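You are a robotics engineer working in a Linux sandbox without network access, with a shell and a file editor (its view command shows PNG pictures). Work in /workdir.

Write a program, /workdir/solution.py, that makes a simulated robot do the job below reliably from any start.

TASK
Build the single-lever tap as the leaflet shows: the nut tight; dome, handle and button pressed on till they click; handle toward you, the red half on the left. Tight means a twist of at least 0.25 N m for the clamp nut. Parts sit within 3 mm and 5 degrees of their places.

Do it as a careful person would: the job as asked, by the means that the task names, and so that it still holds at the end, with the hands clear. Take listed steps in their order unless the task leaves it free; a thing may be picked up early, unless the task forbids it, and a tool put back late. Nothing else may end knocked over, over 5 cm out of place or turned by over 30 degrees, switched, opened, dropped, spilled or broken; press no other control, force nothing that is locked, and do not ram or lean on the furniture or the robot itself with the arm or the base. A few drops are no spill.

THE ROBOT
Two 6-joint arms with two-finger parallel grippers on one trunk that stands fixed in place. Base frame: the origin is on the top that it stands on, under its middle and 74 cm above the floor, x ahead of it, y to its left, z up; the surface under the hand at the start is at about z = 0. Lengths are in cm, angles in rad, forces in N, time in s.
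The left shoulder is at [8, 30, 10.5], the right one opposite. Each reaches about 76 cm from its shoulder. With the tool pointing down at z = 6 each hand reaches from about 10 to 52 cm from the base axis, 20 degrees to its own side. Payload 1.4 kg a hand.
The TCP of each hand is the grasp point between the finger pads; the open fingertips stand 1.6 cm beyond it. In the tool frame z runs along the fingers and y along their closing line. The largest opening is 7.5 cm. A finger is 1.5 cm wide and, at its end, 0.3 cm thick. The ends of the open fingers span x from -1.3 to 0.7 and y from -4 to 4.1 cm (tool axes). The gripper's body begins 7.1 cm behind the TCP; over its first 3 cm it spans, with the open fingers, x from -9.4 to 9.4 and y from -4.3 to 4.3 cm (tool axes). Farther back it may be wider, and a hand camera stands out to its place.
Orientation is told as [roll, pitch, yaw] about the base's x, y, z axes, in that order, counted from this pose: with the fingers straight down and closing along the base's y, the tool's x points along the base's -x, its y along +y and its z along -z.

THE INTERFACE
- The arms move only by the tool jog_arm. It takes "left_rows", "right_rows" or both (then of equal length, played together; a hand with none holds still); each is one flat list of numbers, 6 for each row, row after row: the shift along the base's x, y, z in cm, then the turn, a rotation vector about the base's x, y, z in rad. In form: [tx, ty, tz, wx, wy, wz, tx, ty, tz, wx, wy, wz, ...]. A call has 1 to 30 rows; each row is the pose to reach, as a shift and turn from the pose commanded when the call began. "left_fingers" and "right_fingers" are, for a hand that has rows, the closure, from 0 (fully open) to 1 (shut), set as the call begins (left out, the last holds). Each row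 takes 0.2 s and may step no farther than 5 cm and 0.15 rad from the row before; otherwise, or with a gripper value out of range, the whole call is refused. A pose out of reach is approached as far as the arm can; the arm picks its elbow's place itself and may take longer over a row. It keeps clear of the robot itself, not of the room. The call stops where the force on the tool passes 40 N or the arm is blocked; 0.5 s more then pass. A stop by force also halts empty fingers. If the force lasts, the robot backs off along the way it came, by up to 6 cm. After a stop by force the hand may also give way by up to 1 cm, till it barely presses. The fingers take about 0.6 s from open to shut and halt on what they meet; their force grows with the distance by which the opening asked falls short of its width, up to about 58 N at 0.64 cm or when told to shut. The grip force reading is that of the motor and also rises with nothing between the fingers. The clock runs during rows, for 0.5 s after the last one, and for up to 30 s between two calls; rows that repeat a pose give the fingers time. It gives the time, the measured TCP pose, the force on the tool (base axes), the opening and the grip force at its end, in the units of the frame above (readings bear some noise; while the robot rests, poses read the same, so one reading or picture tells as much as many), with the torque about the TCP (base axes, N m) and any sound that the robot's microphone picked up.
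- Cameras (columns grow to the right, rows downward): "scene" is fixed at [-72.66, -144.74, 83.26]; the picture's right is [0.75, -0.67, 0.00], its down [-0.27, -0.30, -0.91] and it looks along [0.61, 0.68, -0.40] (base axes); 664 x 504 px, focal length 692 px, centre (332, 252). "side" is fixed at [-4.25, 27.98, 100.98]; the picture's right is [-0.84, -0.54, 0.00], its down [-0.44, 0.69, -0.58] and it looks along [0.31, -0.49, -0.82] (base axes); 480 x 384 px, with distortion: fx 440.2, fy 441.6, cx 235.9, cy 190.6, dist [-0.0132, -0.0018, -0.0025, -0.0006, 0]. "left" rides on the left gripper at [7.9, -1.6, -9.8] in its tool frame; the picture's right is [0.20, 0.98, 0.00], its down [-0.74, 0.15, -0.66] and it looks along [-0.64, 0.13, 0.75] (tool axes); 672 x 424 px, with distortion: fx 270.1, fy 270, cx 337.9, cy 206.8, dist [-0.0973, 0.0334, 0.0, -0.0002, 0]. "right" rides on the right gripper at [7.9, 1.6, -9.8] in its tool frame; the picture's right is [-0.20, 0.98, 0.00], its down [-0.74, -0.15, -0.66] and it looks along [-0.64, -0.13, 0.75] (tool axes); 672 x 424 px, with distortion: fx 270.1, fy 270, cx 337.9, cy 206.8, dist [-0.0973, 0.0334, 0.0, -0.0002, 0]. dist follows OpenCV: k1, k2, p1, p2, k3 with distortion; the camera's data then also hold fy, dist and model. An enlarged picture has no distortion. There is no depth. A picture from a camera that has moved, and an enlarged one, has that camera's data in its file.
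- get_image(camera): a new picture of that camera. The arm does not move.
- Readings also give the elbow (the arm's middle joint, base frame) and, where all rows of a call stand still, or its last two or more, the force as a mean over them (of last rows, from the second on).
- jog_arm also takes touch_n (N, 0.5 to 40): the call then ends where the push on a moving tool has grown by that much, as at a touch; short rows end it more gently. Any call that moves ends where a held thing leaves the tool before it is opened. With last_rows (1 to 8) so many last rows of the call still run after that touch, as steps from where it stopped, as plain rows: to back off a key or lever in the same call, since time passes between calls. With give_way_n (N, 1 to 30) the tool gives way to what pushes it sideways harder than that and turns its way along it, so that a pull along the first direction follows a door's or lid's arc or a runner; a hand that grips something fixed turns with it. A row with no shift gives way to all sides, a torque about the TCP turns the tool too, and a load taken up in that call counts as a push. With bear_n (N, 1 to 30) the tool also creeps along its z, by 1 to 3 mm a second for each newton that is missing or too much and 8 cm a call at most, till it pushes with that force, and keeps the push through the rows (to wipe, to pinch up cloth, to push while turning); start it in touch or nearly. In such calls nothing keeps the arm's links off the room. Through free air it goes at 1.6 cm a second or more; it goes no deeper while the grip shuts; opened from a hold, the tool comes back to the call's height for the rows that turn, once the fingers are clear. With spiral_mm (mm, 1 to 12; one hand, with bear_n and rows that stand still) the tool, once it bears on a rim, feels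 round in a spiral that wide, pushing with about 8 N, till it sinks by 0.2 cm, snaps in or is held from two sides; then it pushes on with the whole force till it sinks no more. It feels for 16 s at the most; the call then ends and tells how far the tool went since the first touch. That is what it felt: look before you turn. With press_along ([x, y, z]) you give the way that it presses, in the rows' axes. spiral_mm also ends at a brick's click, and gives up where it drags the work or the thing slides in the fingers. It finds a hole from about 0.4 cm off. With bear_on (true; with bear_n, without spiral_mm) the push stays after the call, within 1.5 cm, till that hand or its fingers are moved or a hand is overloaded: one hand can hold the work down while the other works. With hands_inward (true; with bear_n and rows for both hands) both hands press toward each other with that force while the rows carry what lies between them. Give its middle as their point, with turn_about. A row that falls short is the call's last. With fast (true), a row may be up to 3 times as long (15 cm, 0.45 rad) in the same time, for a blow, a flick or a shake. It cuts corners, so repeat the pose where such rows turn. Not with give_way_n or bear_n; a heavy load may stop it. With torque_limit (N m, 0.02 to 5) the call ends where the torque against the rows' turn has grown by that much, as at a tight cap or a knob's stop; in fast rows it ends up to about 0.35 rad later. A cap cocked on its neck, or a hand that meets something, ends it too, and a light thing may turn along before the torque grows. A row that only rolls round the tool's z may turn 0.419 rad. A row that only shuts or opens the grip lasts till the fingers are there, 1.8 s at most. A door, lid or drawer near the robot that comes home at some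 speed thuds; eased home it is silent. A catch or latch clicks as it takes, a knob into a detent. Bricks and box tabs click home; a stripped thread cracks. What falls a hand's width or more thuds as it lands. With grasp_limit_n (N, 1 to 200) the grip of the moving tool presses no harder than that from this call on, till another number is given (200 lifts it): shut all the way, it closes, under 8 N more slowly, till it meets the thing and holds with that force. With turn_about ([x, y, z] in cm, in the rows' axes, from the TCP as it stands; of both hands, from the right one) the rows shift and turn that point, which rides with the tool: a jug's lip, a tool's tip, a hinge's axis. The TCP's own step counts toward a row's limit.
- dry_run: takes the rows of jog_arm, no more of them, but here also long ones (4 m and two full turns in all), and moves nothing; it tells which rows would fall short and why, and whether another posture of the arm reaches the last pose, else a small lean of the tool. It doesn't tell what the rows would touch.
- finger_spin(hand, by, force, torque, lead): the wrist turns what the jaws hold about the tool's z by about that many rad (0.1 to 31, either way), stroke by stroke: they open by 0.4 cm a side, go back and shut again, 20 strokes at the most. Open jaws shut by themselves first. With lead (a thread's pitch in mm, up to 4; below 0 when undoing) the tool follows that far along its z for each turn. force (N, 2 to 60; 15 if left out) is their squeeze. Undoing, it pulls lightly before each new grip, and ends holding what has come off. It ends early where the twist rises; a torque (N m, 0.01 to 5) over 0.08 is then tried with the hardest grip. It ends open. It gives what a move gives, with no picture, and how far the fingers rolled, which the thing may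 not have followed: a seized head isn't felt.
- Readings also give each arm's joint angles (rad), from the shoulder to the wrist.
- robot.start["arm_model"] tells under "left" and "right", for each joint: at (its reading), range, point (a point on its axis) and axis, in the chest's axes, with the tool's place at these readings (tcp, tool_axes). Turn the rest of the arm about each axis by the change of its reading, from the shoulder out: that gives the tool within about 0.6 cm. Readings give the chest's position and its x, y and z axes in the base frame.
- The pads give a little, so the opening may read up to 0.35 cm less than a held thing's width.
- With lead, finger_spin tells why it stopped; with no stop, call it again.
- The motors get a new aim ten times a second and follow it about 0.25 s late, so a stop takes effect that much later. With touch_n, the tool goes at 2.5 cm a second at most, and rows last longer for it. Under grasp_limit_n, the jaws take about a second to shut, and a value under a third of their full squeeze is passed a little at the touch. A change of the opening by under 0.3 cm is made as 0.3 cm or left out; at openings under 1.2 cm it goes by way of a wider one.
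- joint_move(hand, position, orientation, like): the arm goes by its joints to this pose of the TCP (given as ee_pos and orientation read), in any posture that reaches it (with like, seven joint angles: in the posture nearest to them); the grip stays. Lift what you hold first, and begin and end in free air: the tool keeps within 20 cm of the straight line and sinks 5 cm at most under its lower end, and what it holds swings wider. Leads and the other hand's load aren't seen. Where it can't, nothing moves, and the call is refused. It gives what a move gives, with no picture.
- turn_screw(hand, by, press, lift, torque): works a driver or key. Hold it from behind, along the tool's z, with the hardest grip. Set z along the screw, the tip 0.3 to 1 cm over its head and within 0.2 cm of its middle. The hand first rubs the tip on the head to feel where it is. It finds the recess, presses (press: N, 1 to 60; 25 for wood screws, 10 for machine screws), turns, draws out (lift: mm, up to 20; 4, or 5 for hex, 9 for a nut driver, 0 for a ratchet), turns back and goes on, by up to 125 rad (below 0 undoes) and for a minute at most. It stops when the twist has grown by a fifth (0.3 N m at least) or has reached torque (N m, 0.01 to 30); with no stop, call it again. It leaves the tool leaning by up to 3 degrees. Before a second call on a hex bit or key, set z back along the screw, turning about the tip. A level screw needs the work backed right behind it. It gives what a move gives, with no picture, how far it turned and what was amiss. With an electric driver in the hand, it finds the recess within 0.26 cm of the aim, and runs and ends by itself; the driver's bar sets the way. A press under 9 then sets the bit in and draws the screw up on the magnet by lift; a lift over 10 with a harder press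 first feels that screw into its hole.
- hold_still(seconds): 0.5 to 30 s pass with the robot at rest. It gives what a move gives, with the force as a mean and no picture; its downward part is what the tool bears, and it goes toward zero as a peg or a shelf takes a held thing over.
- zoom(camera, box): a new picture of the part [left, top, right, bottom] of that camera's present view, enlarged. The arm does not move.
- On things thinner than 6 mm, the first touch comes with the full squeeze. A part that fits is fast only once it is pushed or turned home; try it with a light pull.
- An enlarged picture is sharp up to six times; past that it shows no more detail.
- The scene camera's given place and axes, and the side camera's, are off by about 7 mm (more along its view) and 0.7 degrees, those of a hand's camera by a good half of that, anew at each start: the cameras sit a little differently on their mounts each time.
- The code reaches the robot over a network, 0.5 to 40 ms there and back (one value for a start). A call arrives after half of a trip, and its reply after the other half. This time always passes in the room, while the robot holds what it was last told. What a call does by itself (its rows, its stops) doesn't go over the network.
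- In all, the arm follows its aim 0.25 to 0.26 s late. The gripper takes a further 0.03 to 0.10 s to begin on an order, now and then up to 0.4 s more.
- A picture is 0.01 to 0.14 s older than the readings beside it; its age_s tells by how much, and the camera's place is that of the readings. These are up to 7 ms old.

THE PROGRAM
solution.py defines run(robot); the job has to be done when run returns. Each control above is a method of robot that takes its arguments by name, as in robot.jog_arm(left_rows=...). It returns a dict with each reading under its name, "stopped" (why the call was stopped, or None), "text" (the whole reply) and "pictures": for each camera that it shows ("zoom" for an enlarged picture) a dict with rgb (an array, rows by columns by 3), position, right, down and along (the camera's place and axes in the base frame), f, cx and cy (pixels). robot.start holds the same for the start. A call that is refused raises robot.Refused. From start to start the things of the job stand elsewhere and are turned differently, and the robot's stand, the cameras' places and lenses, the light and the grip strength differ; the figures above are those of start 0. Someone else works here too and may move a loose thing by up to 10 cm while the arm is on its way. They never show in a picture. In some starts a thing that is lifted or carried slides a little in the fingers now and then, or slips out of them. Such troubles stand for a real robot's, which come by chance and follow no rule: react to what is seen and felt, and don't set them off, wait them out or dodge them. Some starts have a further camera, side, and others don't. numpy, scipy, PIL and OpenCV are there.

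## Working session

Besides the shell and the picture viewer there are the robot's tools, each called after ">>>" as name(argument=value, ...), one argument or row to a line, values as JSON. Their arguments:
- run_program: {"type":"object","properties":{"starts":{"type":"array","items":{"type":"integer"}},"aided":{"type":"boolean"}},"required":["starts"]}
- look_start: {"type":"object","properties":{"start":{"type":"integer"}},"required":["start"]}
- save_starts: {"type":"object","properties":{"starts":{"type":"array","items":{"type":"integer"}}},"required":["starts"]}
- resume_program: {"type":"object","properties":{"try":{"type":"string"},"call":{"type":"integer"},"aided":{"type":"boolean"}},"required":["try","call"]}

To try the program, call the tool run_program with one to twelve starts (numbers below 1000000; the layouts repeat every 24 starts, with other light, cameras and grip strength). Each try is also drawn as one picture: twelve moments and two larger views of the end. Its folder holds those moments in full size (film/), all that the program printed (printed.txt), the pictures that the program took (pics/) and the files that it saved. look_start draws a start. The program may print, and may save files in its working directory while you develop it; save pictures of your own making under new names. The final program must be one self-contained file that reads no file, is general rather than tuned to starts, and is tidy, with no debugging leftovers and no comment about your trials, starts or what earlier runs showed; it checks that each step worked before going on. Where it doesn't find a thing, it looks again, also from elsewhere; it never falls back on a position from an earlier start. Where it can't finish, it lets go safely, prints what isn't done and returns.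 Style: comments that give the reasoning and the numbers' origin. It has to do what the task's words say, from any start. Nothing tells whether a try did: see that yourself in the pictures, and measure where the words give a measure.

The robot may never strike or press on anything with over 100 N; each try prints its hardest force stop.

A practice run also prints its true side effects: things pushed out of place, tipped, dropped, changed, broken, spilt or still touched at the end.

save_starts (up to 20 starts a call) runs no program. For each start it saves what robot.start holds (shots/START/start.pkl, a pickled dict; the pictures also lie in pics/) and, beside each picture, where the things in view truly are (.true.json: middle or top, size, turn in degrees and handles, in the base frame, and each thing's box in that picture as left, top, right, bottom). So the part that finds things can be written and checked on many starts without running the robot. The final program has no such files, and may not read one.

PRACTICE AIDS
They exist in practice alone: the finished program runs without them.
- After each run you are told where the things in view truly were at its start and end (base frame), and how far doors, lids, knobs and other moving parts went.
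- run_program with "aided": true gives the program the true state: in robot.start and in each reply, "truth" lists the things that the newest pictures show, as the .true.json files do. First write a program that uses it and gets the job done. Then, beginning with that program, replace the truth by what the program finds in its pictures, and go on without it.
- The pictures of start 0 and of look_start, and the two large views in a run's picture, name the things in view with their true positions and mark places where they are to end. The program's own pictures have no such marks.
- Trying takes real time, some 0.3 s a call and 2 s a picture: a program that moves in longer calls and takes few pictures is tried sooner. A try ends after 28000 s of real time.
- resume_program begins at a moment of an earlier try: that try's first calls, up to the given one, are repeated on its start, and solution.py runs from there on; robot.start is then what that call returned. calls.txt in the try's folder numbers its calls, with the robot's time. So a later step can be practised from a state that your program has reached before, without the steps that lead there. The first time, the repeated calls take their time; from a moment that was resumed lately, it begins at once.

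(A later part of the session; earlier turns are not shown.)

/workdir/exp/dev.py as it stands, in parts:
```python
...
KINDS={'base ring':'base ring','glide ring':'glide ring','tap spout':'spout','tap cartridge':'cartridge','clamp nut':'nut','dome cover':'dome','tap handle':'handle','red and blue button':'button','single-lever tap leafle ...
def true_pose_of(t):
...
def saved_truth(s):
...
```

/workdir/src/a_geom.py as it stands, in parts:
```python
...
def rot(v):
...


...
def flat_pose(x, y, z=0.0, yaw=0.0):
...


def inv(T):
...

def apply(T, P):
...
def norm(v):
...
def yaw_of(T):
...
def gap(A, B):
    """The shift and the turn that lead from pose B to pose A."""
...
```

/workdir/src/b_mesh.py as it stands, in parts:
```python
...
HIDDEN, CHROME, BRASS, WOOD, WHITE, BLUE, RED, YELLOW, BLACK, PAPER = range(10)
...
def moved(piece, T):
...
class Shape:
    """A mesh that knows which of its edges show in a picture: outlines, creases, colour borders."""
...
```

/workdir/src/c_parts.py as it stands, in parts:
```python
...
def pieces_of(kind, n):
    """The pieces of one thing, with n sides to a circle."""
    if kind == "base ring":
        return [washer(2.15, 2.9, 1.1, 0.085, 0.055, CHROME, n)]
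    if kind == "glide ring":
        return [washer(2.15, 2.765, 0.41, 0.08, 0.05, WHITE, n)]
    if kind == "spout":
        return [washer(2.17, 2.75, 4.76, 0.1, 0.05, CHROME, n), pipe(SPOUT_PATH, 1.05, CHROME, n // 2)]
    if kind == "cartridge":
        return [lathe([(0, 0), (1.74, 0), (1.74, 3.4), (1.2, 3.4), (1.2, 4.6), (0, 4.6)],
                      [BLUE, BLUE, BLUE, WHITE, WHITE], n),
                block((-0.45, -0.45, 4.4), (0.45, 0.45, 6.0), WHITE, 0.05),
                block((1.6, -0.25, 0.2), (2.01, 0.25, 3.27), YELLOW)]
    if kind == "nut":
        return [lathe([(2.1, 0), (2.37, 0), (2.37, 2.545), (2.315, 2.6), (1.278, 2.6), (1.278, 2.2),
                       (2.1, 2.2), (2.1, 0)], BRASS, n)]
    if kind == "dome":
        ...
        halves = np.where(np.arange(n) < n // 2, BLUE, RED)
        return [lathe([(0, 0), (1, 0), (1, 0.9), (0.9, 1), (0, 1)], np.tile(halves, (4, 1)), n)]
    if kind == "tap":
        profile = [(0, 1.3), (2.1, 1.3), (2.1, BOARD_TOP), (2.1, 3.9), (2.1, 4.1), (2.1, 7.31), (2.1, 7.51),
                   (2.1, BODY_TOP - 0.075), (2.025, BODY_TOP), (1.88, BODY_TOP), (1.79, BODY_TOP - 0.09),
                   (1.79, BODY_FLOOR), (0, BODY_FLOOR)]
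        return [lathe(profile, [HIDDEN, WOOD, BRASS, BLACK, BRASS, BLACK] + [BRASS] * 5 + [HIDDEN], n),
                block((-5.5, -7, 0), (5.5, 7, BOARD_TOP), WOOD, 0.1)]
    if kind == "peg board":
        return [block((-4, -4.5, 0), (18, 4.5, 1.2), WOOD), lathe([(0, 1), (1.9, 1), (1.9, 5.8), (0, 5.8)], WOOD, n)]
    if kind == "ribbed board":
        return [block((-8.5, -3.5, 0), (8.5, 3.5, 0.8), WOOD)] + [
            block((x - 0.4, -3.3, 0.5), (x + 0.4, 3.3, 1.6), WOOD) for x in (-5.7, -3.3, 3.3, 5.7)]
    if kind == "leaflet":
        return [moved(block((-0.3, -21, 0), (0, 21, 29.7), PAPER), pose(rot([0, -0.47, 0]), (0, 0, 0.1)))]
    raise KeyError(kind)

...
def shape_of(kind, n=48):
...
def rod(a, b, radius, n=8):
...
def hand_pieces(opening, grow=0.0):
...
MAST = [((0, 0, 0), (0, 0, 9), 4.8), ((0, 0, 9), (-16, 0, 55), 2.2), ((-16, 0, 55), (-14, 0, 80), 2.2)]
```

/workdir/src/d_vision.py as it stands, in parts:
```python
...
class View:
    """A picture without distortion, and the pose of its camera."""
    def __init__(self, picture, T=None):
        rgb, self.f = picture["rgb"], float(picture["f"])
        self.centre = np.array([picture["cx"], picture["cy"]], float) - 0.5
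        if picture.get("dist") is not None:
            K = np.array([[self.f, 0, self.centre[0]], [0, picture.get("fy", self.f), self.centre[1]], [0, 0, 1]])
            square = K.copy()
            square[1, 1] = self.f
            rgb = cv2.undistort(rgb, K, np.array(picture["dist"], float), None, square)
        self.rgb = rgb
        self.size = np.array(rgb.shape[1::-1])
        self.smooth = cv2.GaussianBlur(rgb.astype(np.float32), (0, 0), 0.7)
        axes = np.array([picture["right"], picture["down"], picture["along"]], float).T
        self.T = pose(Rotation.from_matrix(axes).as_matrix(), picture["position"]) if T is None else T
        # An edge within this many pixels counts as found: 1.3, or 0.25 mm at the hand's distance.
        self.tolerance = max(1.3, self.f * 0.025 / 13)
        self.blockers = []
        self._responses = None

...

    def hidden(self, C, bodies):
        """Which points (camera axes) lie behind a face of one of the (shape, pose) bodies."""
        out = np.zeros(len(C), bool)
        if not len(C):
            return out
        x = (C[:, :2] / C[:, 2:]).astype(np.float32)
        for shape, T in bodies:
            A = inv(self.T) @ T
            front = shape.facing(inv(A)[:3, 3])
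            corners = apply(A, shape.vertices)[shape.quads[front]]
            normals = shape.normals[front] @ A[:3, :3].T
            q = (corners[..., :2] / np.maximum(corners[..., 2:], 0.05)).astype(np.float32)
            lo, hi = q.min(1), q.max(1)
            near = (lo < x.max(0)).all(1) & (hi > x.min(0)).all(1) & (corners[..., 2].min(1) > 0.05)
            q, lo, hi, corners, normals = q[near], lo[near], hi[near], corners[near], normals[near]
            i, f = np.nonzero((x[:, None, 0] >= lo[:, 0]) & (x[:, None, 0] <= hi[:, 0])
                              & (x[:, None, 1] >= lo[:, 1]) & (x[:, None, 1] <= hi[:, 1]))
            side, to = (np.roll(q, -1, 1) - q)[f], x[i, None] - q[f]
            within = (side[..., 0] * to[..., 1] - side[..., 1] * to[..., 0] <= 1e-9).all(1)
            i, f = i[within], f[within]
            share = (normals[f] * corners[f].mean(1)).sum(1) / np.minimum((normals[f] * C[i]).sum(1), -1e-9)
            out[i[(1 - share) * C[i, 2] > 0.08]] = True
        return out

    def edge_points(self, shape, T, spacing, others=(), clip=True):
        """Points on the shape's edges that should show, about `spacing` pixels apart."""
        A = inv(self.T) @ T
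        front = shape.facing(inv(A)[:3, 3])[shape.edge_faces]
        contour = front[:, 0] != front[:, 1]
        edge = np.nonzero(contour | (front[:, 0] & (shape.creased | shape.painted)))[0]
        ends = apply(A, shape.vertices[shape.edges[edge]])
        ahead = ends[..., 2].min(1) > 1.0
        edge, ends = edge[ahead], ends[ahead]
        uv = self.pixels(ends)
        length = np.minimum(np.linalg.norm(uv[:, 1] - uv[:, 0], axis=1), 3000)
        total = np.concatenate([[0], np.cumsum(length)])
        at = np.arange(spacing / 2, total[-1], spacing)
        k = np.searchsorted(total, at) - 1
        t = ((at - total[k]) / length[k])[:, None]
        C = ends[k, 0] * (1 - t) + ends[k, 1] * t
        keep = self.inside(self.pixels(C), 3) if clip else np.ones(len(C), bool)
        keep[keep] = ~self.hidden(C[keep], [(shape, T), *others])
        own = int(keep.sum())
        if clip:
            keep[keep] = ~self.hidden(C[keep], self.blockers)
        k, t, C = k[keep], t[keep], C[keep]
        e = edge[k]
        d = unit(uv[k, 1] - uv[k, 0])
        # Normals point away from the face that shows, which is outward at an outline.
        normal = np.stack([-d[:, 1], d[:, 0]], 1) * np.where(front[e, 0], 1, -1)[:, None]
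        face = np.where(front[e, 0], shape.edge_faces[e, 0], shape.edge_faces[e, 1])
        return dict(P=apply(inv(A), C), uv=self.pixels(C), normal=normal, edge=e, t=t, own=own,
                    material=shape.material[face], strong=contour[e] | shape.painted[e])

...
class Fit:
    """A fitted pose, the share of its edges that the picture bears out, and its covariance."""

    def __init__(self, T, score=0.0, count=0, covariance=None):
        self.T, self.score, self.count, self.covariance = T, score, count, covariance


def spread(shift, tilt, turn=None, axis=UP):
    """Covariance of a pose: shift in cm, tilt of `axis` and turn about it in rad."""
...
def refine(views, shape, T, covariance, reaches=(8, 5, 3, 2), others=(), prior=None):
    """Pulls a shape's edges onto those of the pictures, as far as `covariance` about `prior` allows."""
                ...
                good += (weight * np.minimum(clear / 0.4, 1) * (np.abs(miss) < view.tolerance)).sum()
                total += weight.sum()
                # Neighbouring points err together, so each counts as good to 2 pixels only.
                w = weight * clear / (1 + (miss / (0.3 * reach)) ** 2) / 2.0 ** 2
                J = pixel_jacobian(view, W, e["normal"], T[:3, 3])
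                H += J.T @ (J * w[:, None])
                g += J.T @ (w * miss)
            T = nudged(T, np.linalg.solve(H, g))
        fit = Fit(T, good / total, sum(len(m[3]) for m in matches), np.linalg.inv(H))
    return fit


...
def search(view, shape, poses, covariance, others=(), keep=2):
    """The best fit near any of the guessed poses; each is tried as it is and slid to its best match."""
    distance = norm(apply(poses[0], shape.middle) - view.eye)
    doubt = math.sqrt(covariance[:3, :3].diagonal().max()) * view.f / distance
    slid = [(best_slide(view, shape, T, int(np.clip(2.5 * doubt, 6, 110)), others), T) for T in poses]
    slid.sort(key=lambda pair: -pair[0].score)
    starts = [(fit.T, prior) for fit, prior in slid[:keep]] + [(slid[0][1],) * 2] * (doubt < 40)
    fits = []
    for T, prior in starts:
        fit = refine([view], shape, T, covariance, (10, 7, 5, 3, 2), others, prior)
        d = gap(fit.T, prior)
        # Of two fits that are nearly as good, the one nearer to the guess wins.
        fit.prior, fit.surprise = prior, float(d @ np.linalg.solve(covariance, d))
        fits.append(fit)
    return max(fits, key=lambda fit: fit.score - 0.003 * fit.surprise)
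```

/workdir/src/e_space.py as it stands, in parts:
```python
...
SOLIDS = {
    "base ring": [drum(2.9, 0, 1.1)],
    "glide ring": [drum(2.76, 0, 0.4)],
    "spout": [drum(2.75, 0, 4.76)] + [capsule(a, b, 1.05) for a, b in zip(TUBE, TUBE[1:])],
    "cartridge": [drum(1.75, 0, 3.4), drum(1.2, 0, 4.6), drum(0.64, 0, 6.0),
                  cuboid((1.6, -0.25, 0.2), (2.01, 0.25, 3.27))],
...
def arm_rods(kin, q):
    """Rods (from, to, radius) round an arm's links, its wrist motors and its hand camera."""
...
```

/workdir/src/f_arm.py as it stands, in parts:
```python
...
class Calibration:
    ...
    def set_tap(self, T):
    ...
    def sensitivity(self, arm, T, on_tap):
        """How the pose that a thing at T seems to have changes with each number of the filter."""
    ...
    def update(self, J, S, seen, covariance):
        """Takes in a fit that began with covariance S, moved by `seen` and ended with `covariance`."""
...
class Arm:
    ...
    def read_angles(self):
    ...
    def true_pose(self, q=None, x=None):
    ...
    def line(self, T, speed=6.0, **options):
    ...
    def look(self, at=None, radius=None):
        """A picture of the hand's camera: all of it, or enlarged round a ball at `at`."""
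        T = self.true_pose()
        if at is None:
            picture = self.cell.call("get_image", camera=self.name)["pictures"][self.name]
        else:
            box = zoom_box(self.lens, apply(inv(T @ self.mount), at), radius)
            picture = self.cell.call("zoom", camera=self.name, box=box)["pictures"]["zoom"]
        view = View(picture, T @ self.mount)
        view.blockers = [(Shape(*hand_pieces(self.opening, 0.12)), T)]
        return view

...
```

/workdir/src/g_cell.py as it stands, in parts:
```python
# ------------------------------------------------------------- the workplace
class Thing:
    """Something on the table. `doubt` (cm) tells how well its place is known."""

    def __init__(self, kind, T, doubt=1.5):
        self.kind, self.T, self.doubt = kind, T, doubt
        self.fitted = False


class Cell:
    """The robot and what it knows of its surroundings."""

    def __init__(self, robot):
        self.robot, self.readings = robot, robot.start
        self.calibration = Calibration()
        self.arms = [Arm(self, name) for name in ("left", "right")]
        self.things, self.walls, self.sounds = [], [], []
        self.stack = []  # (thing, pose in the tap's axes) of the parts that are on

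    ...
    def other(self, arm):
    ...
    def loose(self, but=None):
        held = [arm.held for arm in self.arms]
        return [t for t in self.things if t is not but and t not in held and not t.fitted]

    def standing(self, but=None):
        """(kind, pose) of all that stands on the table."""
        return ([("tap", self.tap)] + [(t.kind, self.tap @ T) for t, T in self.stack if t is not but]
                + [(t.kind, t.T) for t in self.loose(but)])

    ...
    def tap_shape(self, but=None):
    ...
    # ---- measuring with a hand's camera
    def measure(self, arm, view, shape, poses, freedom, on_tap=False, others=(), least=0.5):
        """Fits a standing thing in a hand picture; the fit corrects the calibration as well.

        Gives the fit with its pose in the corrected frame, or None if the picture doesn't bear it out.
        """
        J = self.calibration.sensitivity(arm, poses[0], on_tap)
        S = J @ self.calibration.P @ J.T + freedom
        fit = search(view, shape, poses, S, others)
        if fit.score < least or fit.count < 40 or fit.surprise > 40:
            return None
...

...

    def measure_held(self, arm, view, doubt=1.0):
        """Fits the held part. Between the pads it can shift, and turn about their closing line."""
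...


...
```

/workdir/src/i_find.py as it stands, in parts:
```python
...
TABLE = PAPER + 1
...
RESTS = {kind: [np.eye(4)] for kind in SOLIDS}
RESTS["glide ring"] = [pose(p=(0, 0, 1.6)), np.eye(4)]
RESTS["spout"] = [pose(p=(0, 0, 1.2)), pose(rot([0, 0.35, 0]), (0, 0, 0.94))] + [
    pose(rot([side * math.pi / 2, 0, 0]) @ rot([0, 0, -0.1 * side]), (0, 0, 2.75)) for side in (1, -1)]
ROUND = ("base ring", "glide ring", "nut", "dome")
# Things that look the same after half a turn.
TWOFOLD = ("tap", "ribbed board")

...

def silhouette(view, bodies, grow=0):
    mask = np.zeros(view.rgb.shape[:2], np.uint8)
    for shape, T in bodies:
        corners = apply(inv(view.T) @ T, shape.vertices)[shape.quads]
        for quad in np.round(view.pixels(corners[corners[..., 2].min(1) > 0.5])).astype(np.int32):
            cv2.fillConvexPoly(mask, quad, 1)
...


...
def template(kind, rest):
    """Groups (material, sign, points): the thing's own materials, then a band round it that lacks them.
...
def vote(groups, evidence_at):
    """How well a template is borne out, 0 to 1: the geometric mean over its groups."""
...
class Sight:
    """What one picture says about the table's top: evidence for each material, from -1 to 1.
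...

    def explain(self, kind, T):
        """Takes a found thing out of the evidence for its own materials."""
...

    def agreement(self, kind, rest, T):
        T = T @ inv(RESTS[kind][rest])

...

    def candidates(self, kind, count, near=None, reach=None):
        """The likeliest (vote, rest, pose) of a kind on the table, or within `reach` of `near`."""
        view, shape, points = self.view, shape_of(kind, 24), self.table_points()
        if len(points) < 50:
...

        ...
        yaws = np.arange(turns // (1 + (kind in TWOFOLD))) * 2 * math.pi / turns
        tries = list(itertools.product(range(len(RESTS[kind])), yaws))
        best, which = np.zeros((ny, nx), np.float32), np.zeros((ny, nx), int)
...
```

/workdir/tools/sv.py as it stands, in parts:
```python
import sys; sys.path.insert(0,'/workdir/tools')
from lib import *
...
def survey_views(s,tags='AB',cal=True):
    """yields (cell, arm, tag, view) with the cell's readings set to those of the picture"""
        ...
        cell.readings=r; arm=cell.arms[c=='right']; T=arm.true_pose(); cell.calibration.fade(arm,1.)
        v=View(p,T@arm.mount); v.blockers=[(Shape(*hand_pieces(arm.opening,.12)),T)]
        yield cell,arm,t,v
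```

View /tmp/m.png

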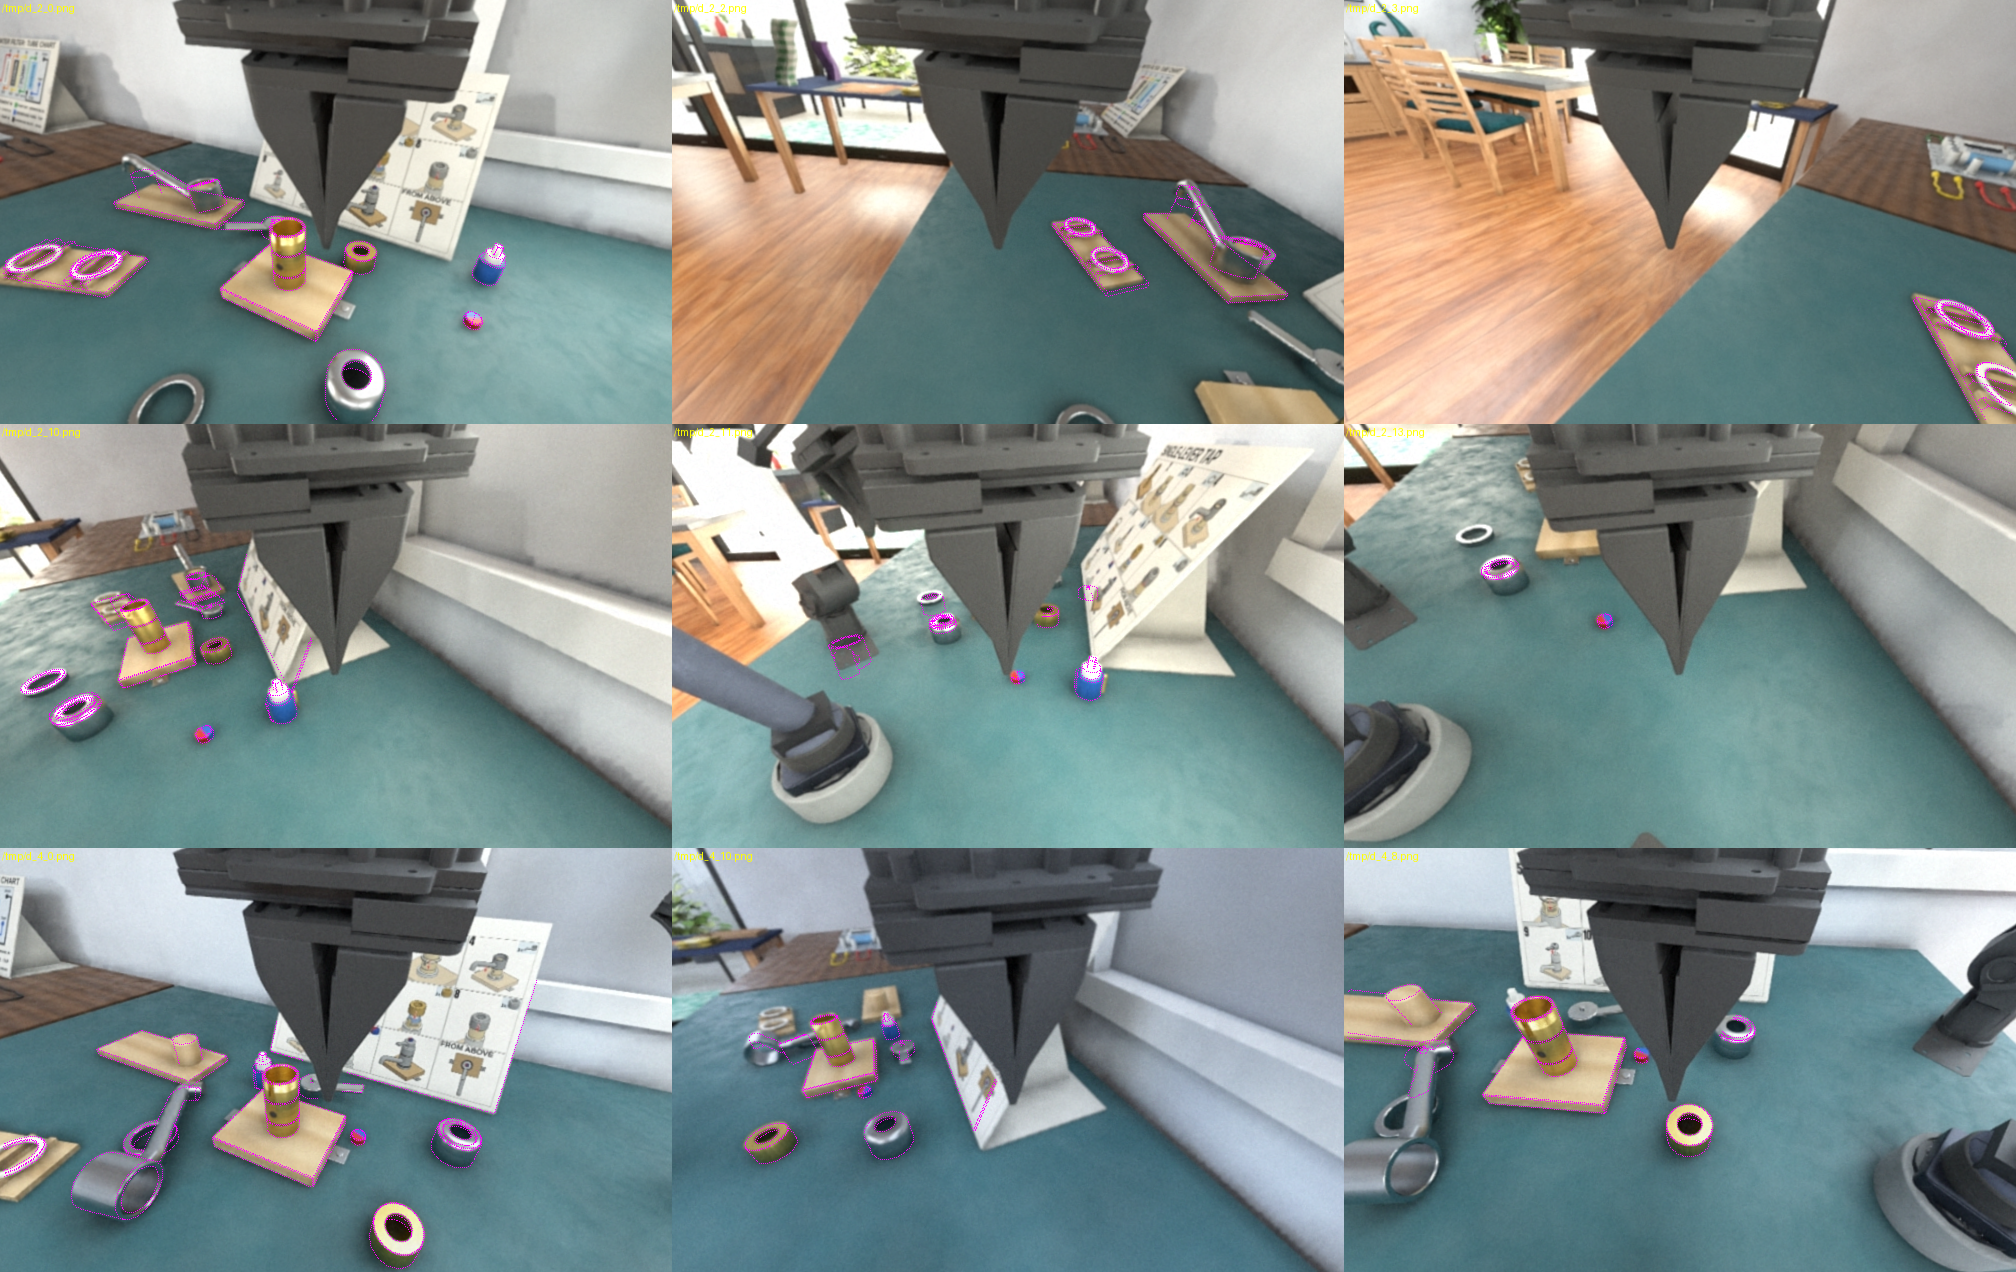

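```bash
cd /workdir && python - <<'EOF'
import re
# ---- blockers live in camera axes
s=open('src/d_vision.py').read()
s=s.replace("        self.blockers = []\n","        self.blockers = []  # (shape, pose in the camera's axes) of what stands in the way\n")
s=s.replace('''    def hidden(self, C, bodies):
        """Which points (camera axes) lie behind a face of one of the (shape, pose) bodies."""''','''    def hidden(self, C, bodies):
        """Which points lie behind a face of one of the (shape, pose) bodies, all in the camera's axes."""''')
s=s.replace('''        for shape, T in bodies:
            A = inv(self.T) @ T
            front''','''        for shape, A in bodies:
            front''')
s=s.replace("~self.hidden(C[keep], [(shape, T), *others])\n        own = int(keep.sum())\n        if clip:\n            keep[keep] = ~self.hidden(C[keep], self.blockers)\n",
 "~self.hidden(C[keep], [(shape, A)] + [(other, inv(self.T) @ B) for other, B in others]\n                                  + self.blockers * clip)\n")
s=s.replace("normal=normal, edge=e, t=t, own=own,\n                    material=shape.material[face], strong","normal=normal, strong")
s=s.replace("        face = np.where(front[e, 0], shape.edge_faces[e, 0], shape.edge_faces[e, 1])\n","")
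s=s.replace("k, t, C = k[keep], t[keep], C[keep]","k, C = k[keep], C[keep]")
s=s.replace("        fit = Fit(T, good / total, sum(len(m[3]) for m in matches), np.linalg.inv(H))\n    return fit",
"        fit = Fit(T, good / total, sum(len(m[3]) for m in matches), np.linalg.inv(H))\n    fit.prior, fit.surprise = prior, float(gap(T, prior) @ stiffness @ gap(T, prior))\n    return fit")
s=s.replace("        self.T, self.score, self.count, self.covariance = T, score, count, covariance\n","        self.T, self.score, self.count, self.covariance = T, score, count, covariance\n        self.prior, self.surprise = T, 0.0\n")
s=s.replace('''    """A fitted pose, the share of its edges that the picture bears out, and its covariance."""''','''    """A fitted pose, the share of its edges that the picture bears out, and its covariance.

    The surprise is the squared distance from the prior pose, in standard deviations.
    """''')
a=s.index("    fits = []\n")
s=s[:a]+'''    fits = [refine([view], shape, T, covariance, (10, 7, 5, 3, 2), others, prior) for T, prior in starts]
    # Of two fits that are nearly as good, the one nearer to the guess wins.
    return max(fits, key=lambda fit: fit.score - 0.003 * fit.surprise)
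'''
open('src/d_vision.py','w').write(s)

s=open('src/f_arm.py').read()
s=s.replace('''        view.blockers = [(Shape(*hand_pieces(self.opening, 0.12)), T)]
''','''        other = self.cell.other(self)
        rods = MAST + arm_rods(other.kin, other.read_angles())
        robot = Shape(*(rod(a, b, r + 1) for a, b, r in rods),
                      *(moved(piece, other.true_pose()) for piece in hand_pieces(other.opening, 1)))
        view.blockers = [(Shape(*hand_pieces(self.opening, 0.12)), inv(self.mount)), (robot, inv(view.T))]
''')
open('src/f_arm.py','w').write(s)

s=open('src/g_cell.py').read()
a=s.index('class Thing:'); b=s.index('class Cell:')
s=s[:a]+'''class Thing:
    """Something on the table. T is its pose when last seen; it is `lost` till it is seen again."""

    def __init__(self, kind):
        self.kind, self.T, self.lost, self.fitted = kind, None, True, False
        self.distance = math.inf  # from the camera that placed it


'''+s[b:]
s=s.replace("        self.things, self.walls, self.sounds = [], [], []\n",'''        self.things = [Thing(kind) for kind in [*SOLIDS, "glide ring"] if kind != "tap"]
        self.tap_found = False
        self.walls, self.sounds, self.table = [], [], np.zeros((0, 2))
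''')
s=s.replace("if t is not but and t not in held and not t.fitted]","if t.T is not None and t is not but and t not in held and not t.fitted]")
s=s.replace('''        return ([("tap", self.tap)] + [''','''        return ([("tap", self.tap)] * self.tap_found + [''')
a=s.index('    def measure(self'); b=s.index('    def measure_held')
s=s[:a]+'''    def doubt(self, arm, T, freedom, on_tap=False):
        """Covariance of where a thing at T may seem to be: the arm's errors and its own freedom."""
        J = self.calibration.sensitivity(arm, T, on_tap)
        return J @ self.calibration.P @ J.T + freedom

    def learn(self, arm, view, fit, freedom, on_tap=False):
        """Corrects the calibration by the fit of a standing thing; gives its pose in the new frame."""
        in_camera, tap = inv(view.T) @ fit.T, self.tap
        J = self.calibration.sensitivity(arm, fit.prior, on_tap)
        self.calibration.update(J, J @ self.calibration.P @ J.T + freedom, gap(fit.T, fit.prior), fit.covariance)
        # Loose things were placed by pictures that held the tap too, so they keep their places beside it.
        for thing in self.loose():
            thing.T = self.tap @ inv(tap) @ thing.T
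        view.T = arm.true_pose() @ arm.mount
        return view.T @ in_camera

    def measure_tap(self, arm, view):
        others = [(shape_of(arm.held.kind), arm.true_pose() @ arm.in_hand)] if arm.held else []
        fit = search(view, self.tap_shape(), [self.tap], self.doubt(arm, self.tap, CLAMPED, True), others)
        if fit.score < 0.5 or fit.count < 40 or fit.surprise > 40:
            return None
        self.learn(arm, view, fit, CLAMPED, True)
        return fit

'''+s[b:]
s=s.replace('class Thing:','CLAMPED = spread(0.005, 0.0005)\n\n\nclass Thing:')
open('src/g_cell.py','w').write(s)

s=open('src/i_find.py').read()
s=s.replace('''def silhouette(view, bodies, grow=0):
    mask = np.zeros(view.rgb.shape[:2], np.uint8)
    for shape, T in bodies:
        corners = apply(inv(view.T) @ T, shape.vertices)[shape.quads]''','''def silhouette(view, bodies, grow):
    """The pixels that (shape, pose in the camera's axes) bodies cover, and `grow` more round them."""
    mask = np.zeros(view.rgb.shape[:2], np.uint8)
    for shape, A in bodies:
        corners = apply(A, shape.vertices)[shape.quads]''')
a=s.index('    def explain'); b=s.index('    def agreement')
s=s[:a]+'''    def explain(self, shape, T):
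        """Takes a found thing out of the evidence for its own materials."""
        body, own = (shape, inv(self.view.T) @ T), set(shape.material)
        mask, pale = silhouette(self.view, [body], 2), {CHROME, WHITE}
        for m, evidence in self.evidence.items():
            if m in own or PAPER in own or m in pale and own & pale or m == PAPER:
                evidence[mask] = np.minimum(evidence[mask], 0) if m != TABLE else 0
        self.evidence[TABLE][mask] = 0
        self.view.blockers.append(body)

'''+s[b:]
a=s.index('    def candidates'); b=s.index('        view, shape, points =')
s=s[:a]+'''    def candidates(self, kind, rest, count, near=None, reach=None):
        """The likeliest poses of a kind on the table, or within `reach` of the place `near`."""
'''+s[b:]
a=s.index('        tries = list(')
s=s[:a]+'''        votes = np.array([vote([(m, sign, np.round(points @ rot([0, 0, yaw]).T / step).astype(int).tolist())
                                for m, sign, points in template(kind, rest)], from_above) for yaw in yaws]) * allowed
        found, apart = [], int(max(2.5, 0.25 * shape.radius) / step)
        for _ in range(count):
            k, j, i = np.unravel_index(votes.argmax(), votes.shape)
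            if votes[k, j, i] < 0.58:
                break
            found.append(flat_pose(*(lo + step * np.array([i, j])), 0, yaws[k]) @ RESTS[kind][rest])
            votes[:, max(j - apart, 0):j + apart + 1, max(i - apart, 0):i + apart + 1] = 0
        return found


def freedom_of(kind, shift=1.5):
    """How far a found thing may be from its rest; the spout may lie on other things."""
    if kind == "spout":
        return spread((shift, shift, 0.6), 0.08, 0.12)
    return spread((shift, shift, 0.03), 0.004, 0.15)


def offers(cell, arm, sight, kind, near=None, reach=None):
    """Fits of a kind in the whole picture, the best first. Each has a quality from 0 to 1."""
    fits = []
    for rest in range(len(RESTS[kind])):
        for T in sight.candidates(kind, rest, 3 if near is None else 2, near, reach):
            fit = refine([sight.view], shape_of(kind, 24), T, cell.doubt(arm, T, freedom_of(kind)), (10, 7, 5, 3, 2))
            fit.kind, fit.rest, fit.colour = kind, rest, sight.agreement(kind, rest, fit.T)
            fit.quality = fit.score * fit.colour * min(fit.count / 40, 1) - 0.004 * fit.surprise
            if fit.quality > 0.35 and fit.colour > 0.6:
                fits.append(fit)
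    return sorted(fits, key=lambda fit: -fit.quality)
'''
open('src/i_find.py','w').write(s)
s=open('tools/sv.py').read()
a=s.index("        v=View(p,")
s=s[:a]+'''        cell.robot.get_image=lambda camera,p=p: dict(pictures={camera:p},text='')
        yield cell,arm,t,arm.look()
'''
open('tools/sv.py','w').write(s)
EOF
cat > /tmp/t2.py <<'EOF'
import sys; sys.path.insert(0,'/workdir/tools')
from sv import *
ORDER=[["tap"],["leaflet"],["peg board","ribbed board"],["spout"],["glide ring","nut","cartridge","button","dome","handle","base ring"]]
def centre(k,T): return apply(T,(7.6,0,4.5)) if k=='spout' else apply(T,(7,0,0)) if k=='peg board' else T[:3,3]
out=[]
for s in map(int,sys.argv[1].split(',')):
    truth=[(KINDS[t['name']],true_pose_of(t)) for t in saved_truth(s)]
    for i,(cell,arm,tag,v) in enumerate(survey_views(s)):
        t0=time.time(); S=Sight(v); line=[]; im=v.rgb.copy()
        for stage in ORDER:
            fs=sorted((f for k in stage for f in offers(cell,arm,S,k)),key=lambda f:-f.quality); n={k:0 for k in stage}
            for f in fs:
                k=f.kind; sh=shape_of(k,24)
                if n[k]>=1+(k=='glide ring') or S.agreement(k,f.rest,f.T)<.75*f.colour or f.quality<.42: continue
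                n[k]+=1
                for u,w in v.edge_points(sh,f.T,2)['uv']: im[int(w+.5),int(u+.5)]=(255,0,255)
                if k=='tap' and f.quality>.55:
                    if not cell.tap_found: cell.calibration.set_tap(f.prior); cell.tap_found=True
                    if math.cos(yaw_of(f.T)-yaw_of(cell.tap))<0: f.T=f.T@flat_pose(0,0,0,math.pi)
                    g=refine([v],shape_of('tap'),f.T,cell.doubt(arm,cell.tap,CLAMPED,True),(5,3,2),prior=cell.tap)
                    if g.surprise<40: f.T=cell.learn(arm,v,g,CLAMPED,True)
                    line.append('(%.0f)'%g.surprise)
                d=min([norm((centre(k,f.T)-centre(k,Tt))[:2]) for kk,Tt in truth if kk==k] or [0])
                out.append((s,i,k,f.quality,f.score,f.colour,f.count,f.surprise,norm(centre(k,f.T)-v.eye),d))
                line.append('%s %.2f%s'%(k[:5],f.quality,'' if d<5 else '!%d'%d))
                S.explain(sh,f.T)
        print(s,i,arm.name[0],tag,'%.1fs'%(time.time()-t0),', '.join(line),flush=True)
        cv2.imwrite(f'/tmp/d_{s}_{i}.png',im[::-1,::-1,::-1])
pickle.dump(out,open('/tmp/q%s.pkl'%sys.argv[1][0],'wb'))
EOF
python /tmp/t2.py 2,4
```

```text
2 0 l A 1.5s (10), tap 0.74, peg b 0.64, ribbe 0.54, spout 0.62, base  0.83!26, nut 0.81, cartr 0.70, glide 0.64, glide 0.63, butto 0.63, dome 0.56, handl 0.55!11
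2 1 l A 1.3s (2), tap 0.75, leafl 0.69, ribbe 0.55, base  0.87!33, handl 0.80, glide 0.79, glide 0.77, nut 0.71, dome 0.53!43
2 2 l A 1.1s peg b 0.64, ribbe 0.54, spout 0.51, base  0.87!24, glide 0.77, handl 0.50!40
2 3 l A 1.0s glide 0.73, glide 0.48, dome 0.45!43, base  0.42!24
2 4 l B 0.8s 
2 5 l B 1.1s ribbe 0.43, base  0.82!32, glide 0.74
2 6 l B 1.3s (3), tap 0.77, peg b 0.64, base  0.80, handl 0.76
2 7 l B 1.4s tap 0.47, ribbe 0.57, base  0.81!33, glide 0.77, nut 0.73, cartr 0.71, glide 0.70, butto 0.66, dome 0.52
2 8 l B 1.4s (1), tap 0.72, peg b 0.49, base  0.75, cartr 0.72, butto 0.69, dome 0.55, glide 0.52
2 9 r A 1.1s leafl 0.62, cartr 0.64, nut 0.59
2 10 r A 1.3s (11), tap 0.69, spout 0.66, butto 0.92, nut 0.80, base  0.79, dome 0.75, handl 0.72, cartr 0.67, glide 0.51!35, glide 0.49!33
2 11 r A 1.2s spout 0.43!48, dome 0.76, butto 0.68, base  0.61, cartr 0.59, nut 0.55, glide 0.47!32, glide 0.46!23
2 12 r B 1.2s butto 0.96, nut 0.74, cartr 0.69, handl 0.47!7
2 13 r B 1.2s spout 0.43!50, butto 0.92
2 14 r B 1.2s butto 0.85, nut 0.76, cartr 0.64, handl 0.47!18
4 0 l A 1.5s (0), tap 0.77, leafl 0.86, peg b 0.90, spout 0.60, butto 0.89, dome 0.78, nut 0.75, glide 0.56!53, glide 0.55, cartr 0.53
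4 1 l A 1.4s (2), tap 0.73, ribbe 0.68, spout 0.63, base  0.88!22, butto 0.87, handl 0.83, glide 0.74, glide 0.73, cartr 0.61, dome 0.55!50
4 2 l A 1.2s peg b 0.84, spout 0.62, glide 0.75, glide 0.68, base  0.66!22, dome 0.56!50, cartr 0.52, nut 0.49!22
4 3 l A 1.1s ribbe 0.55, base  0.81!13, glide 0.75, glide 0.72, dome 0.50!58
4 4 l B 0.9s 
4 5 l B 1.1s ribbe 0.61, spout 0.56, base  0.76!13, glide 0.72, glide 0.72, dome 0.54!50
4 6 l B 1.4s (3), tap 0.78, peg b 0.46, spout 0.50, butto 0.85, cartr 0.73, handl 0.46!7
4 7 l B 1.5s (0), tap 0.60, ribbe 0.72, spout 0.64, base  0.89!22, butto 0.88, handl 0.82, dome 0.76, glide 0.71, nut 0.68
4 8 l B 1.5s (1), tap 0.74, spout 0.68, nut 0.83, dome 0.66, handl 0.61, glide 0.54!53, butto 0.51, base  0.44!41
4 9 r A 1.1s handl 0.60, base  0.45!20
4 10 r A 1.4s (2), tap 0.62, peg b 0.78, spout 0.59!5, butto 0.98, handl 0.78, nut 0.75, dome 0.74, glide 0.55, cartr 0.54, glide 0.53
4 11 r A 1.2s nut 0.85, dome 0.67, base  0.44!36
4 12 r B 1.2s butto 0.93, handl 0.86, dome 0.73
4 13 r B 1.2s nut 0.79, dome 0.61, glide 0.51!49, glide 0.49!50, base  0.43!37
4 14 r B 1.2s butto 0.91, dome 0.62
```

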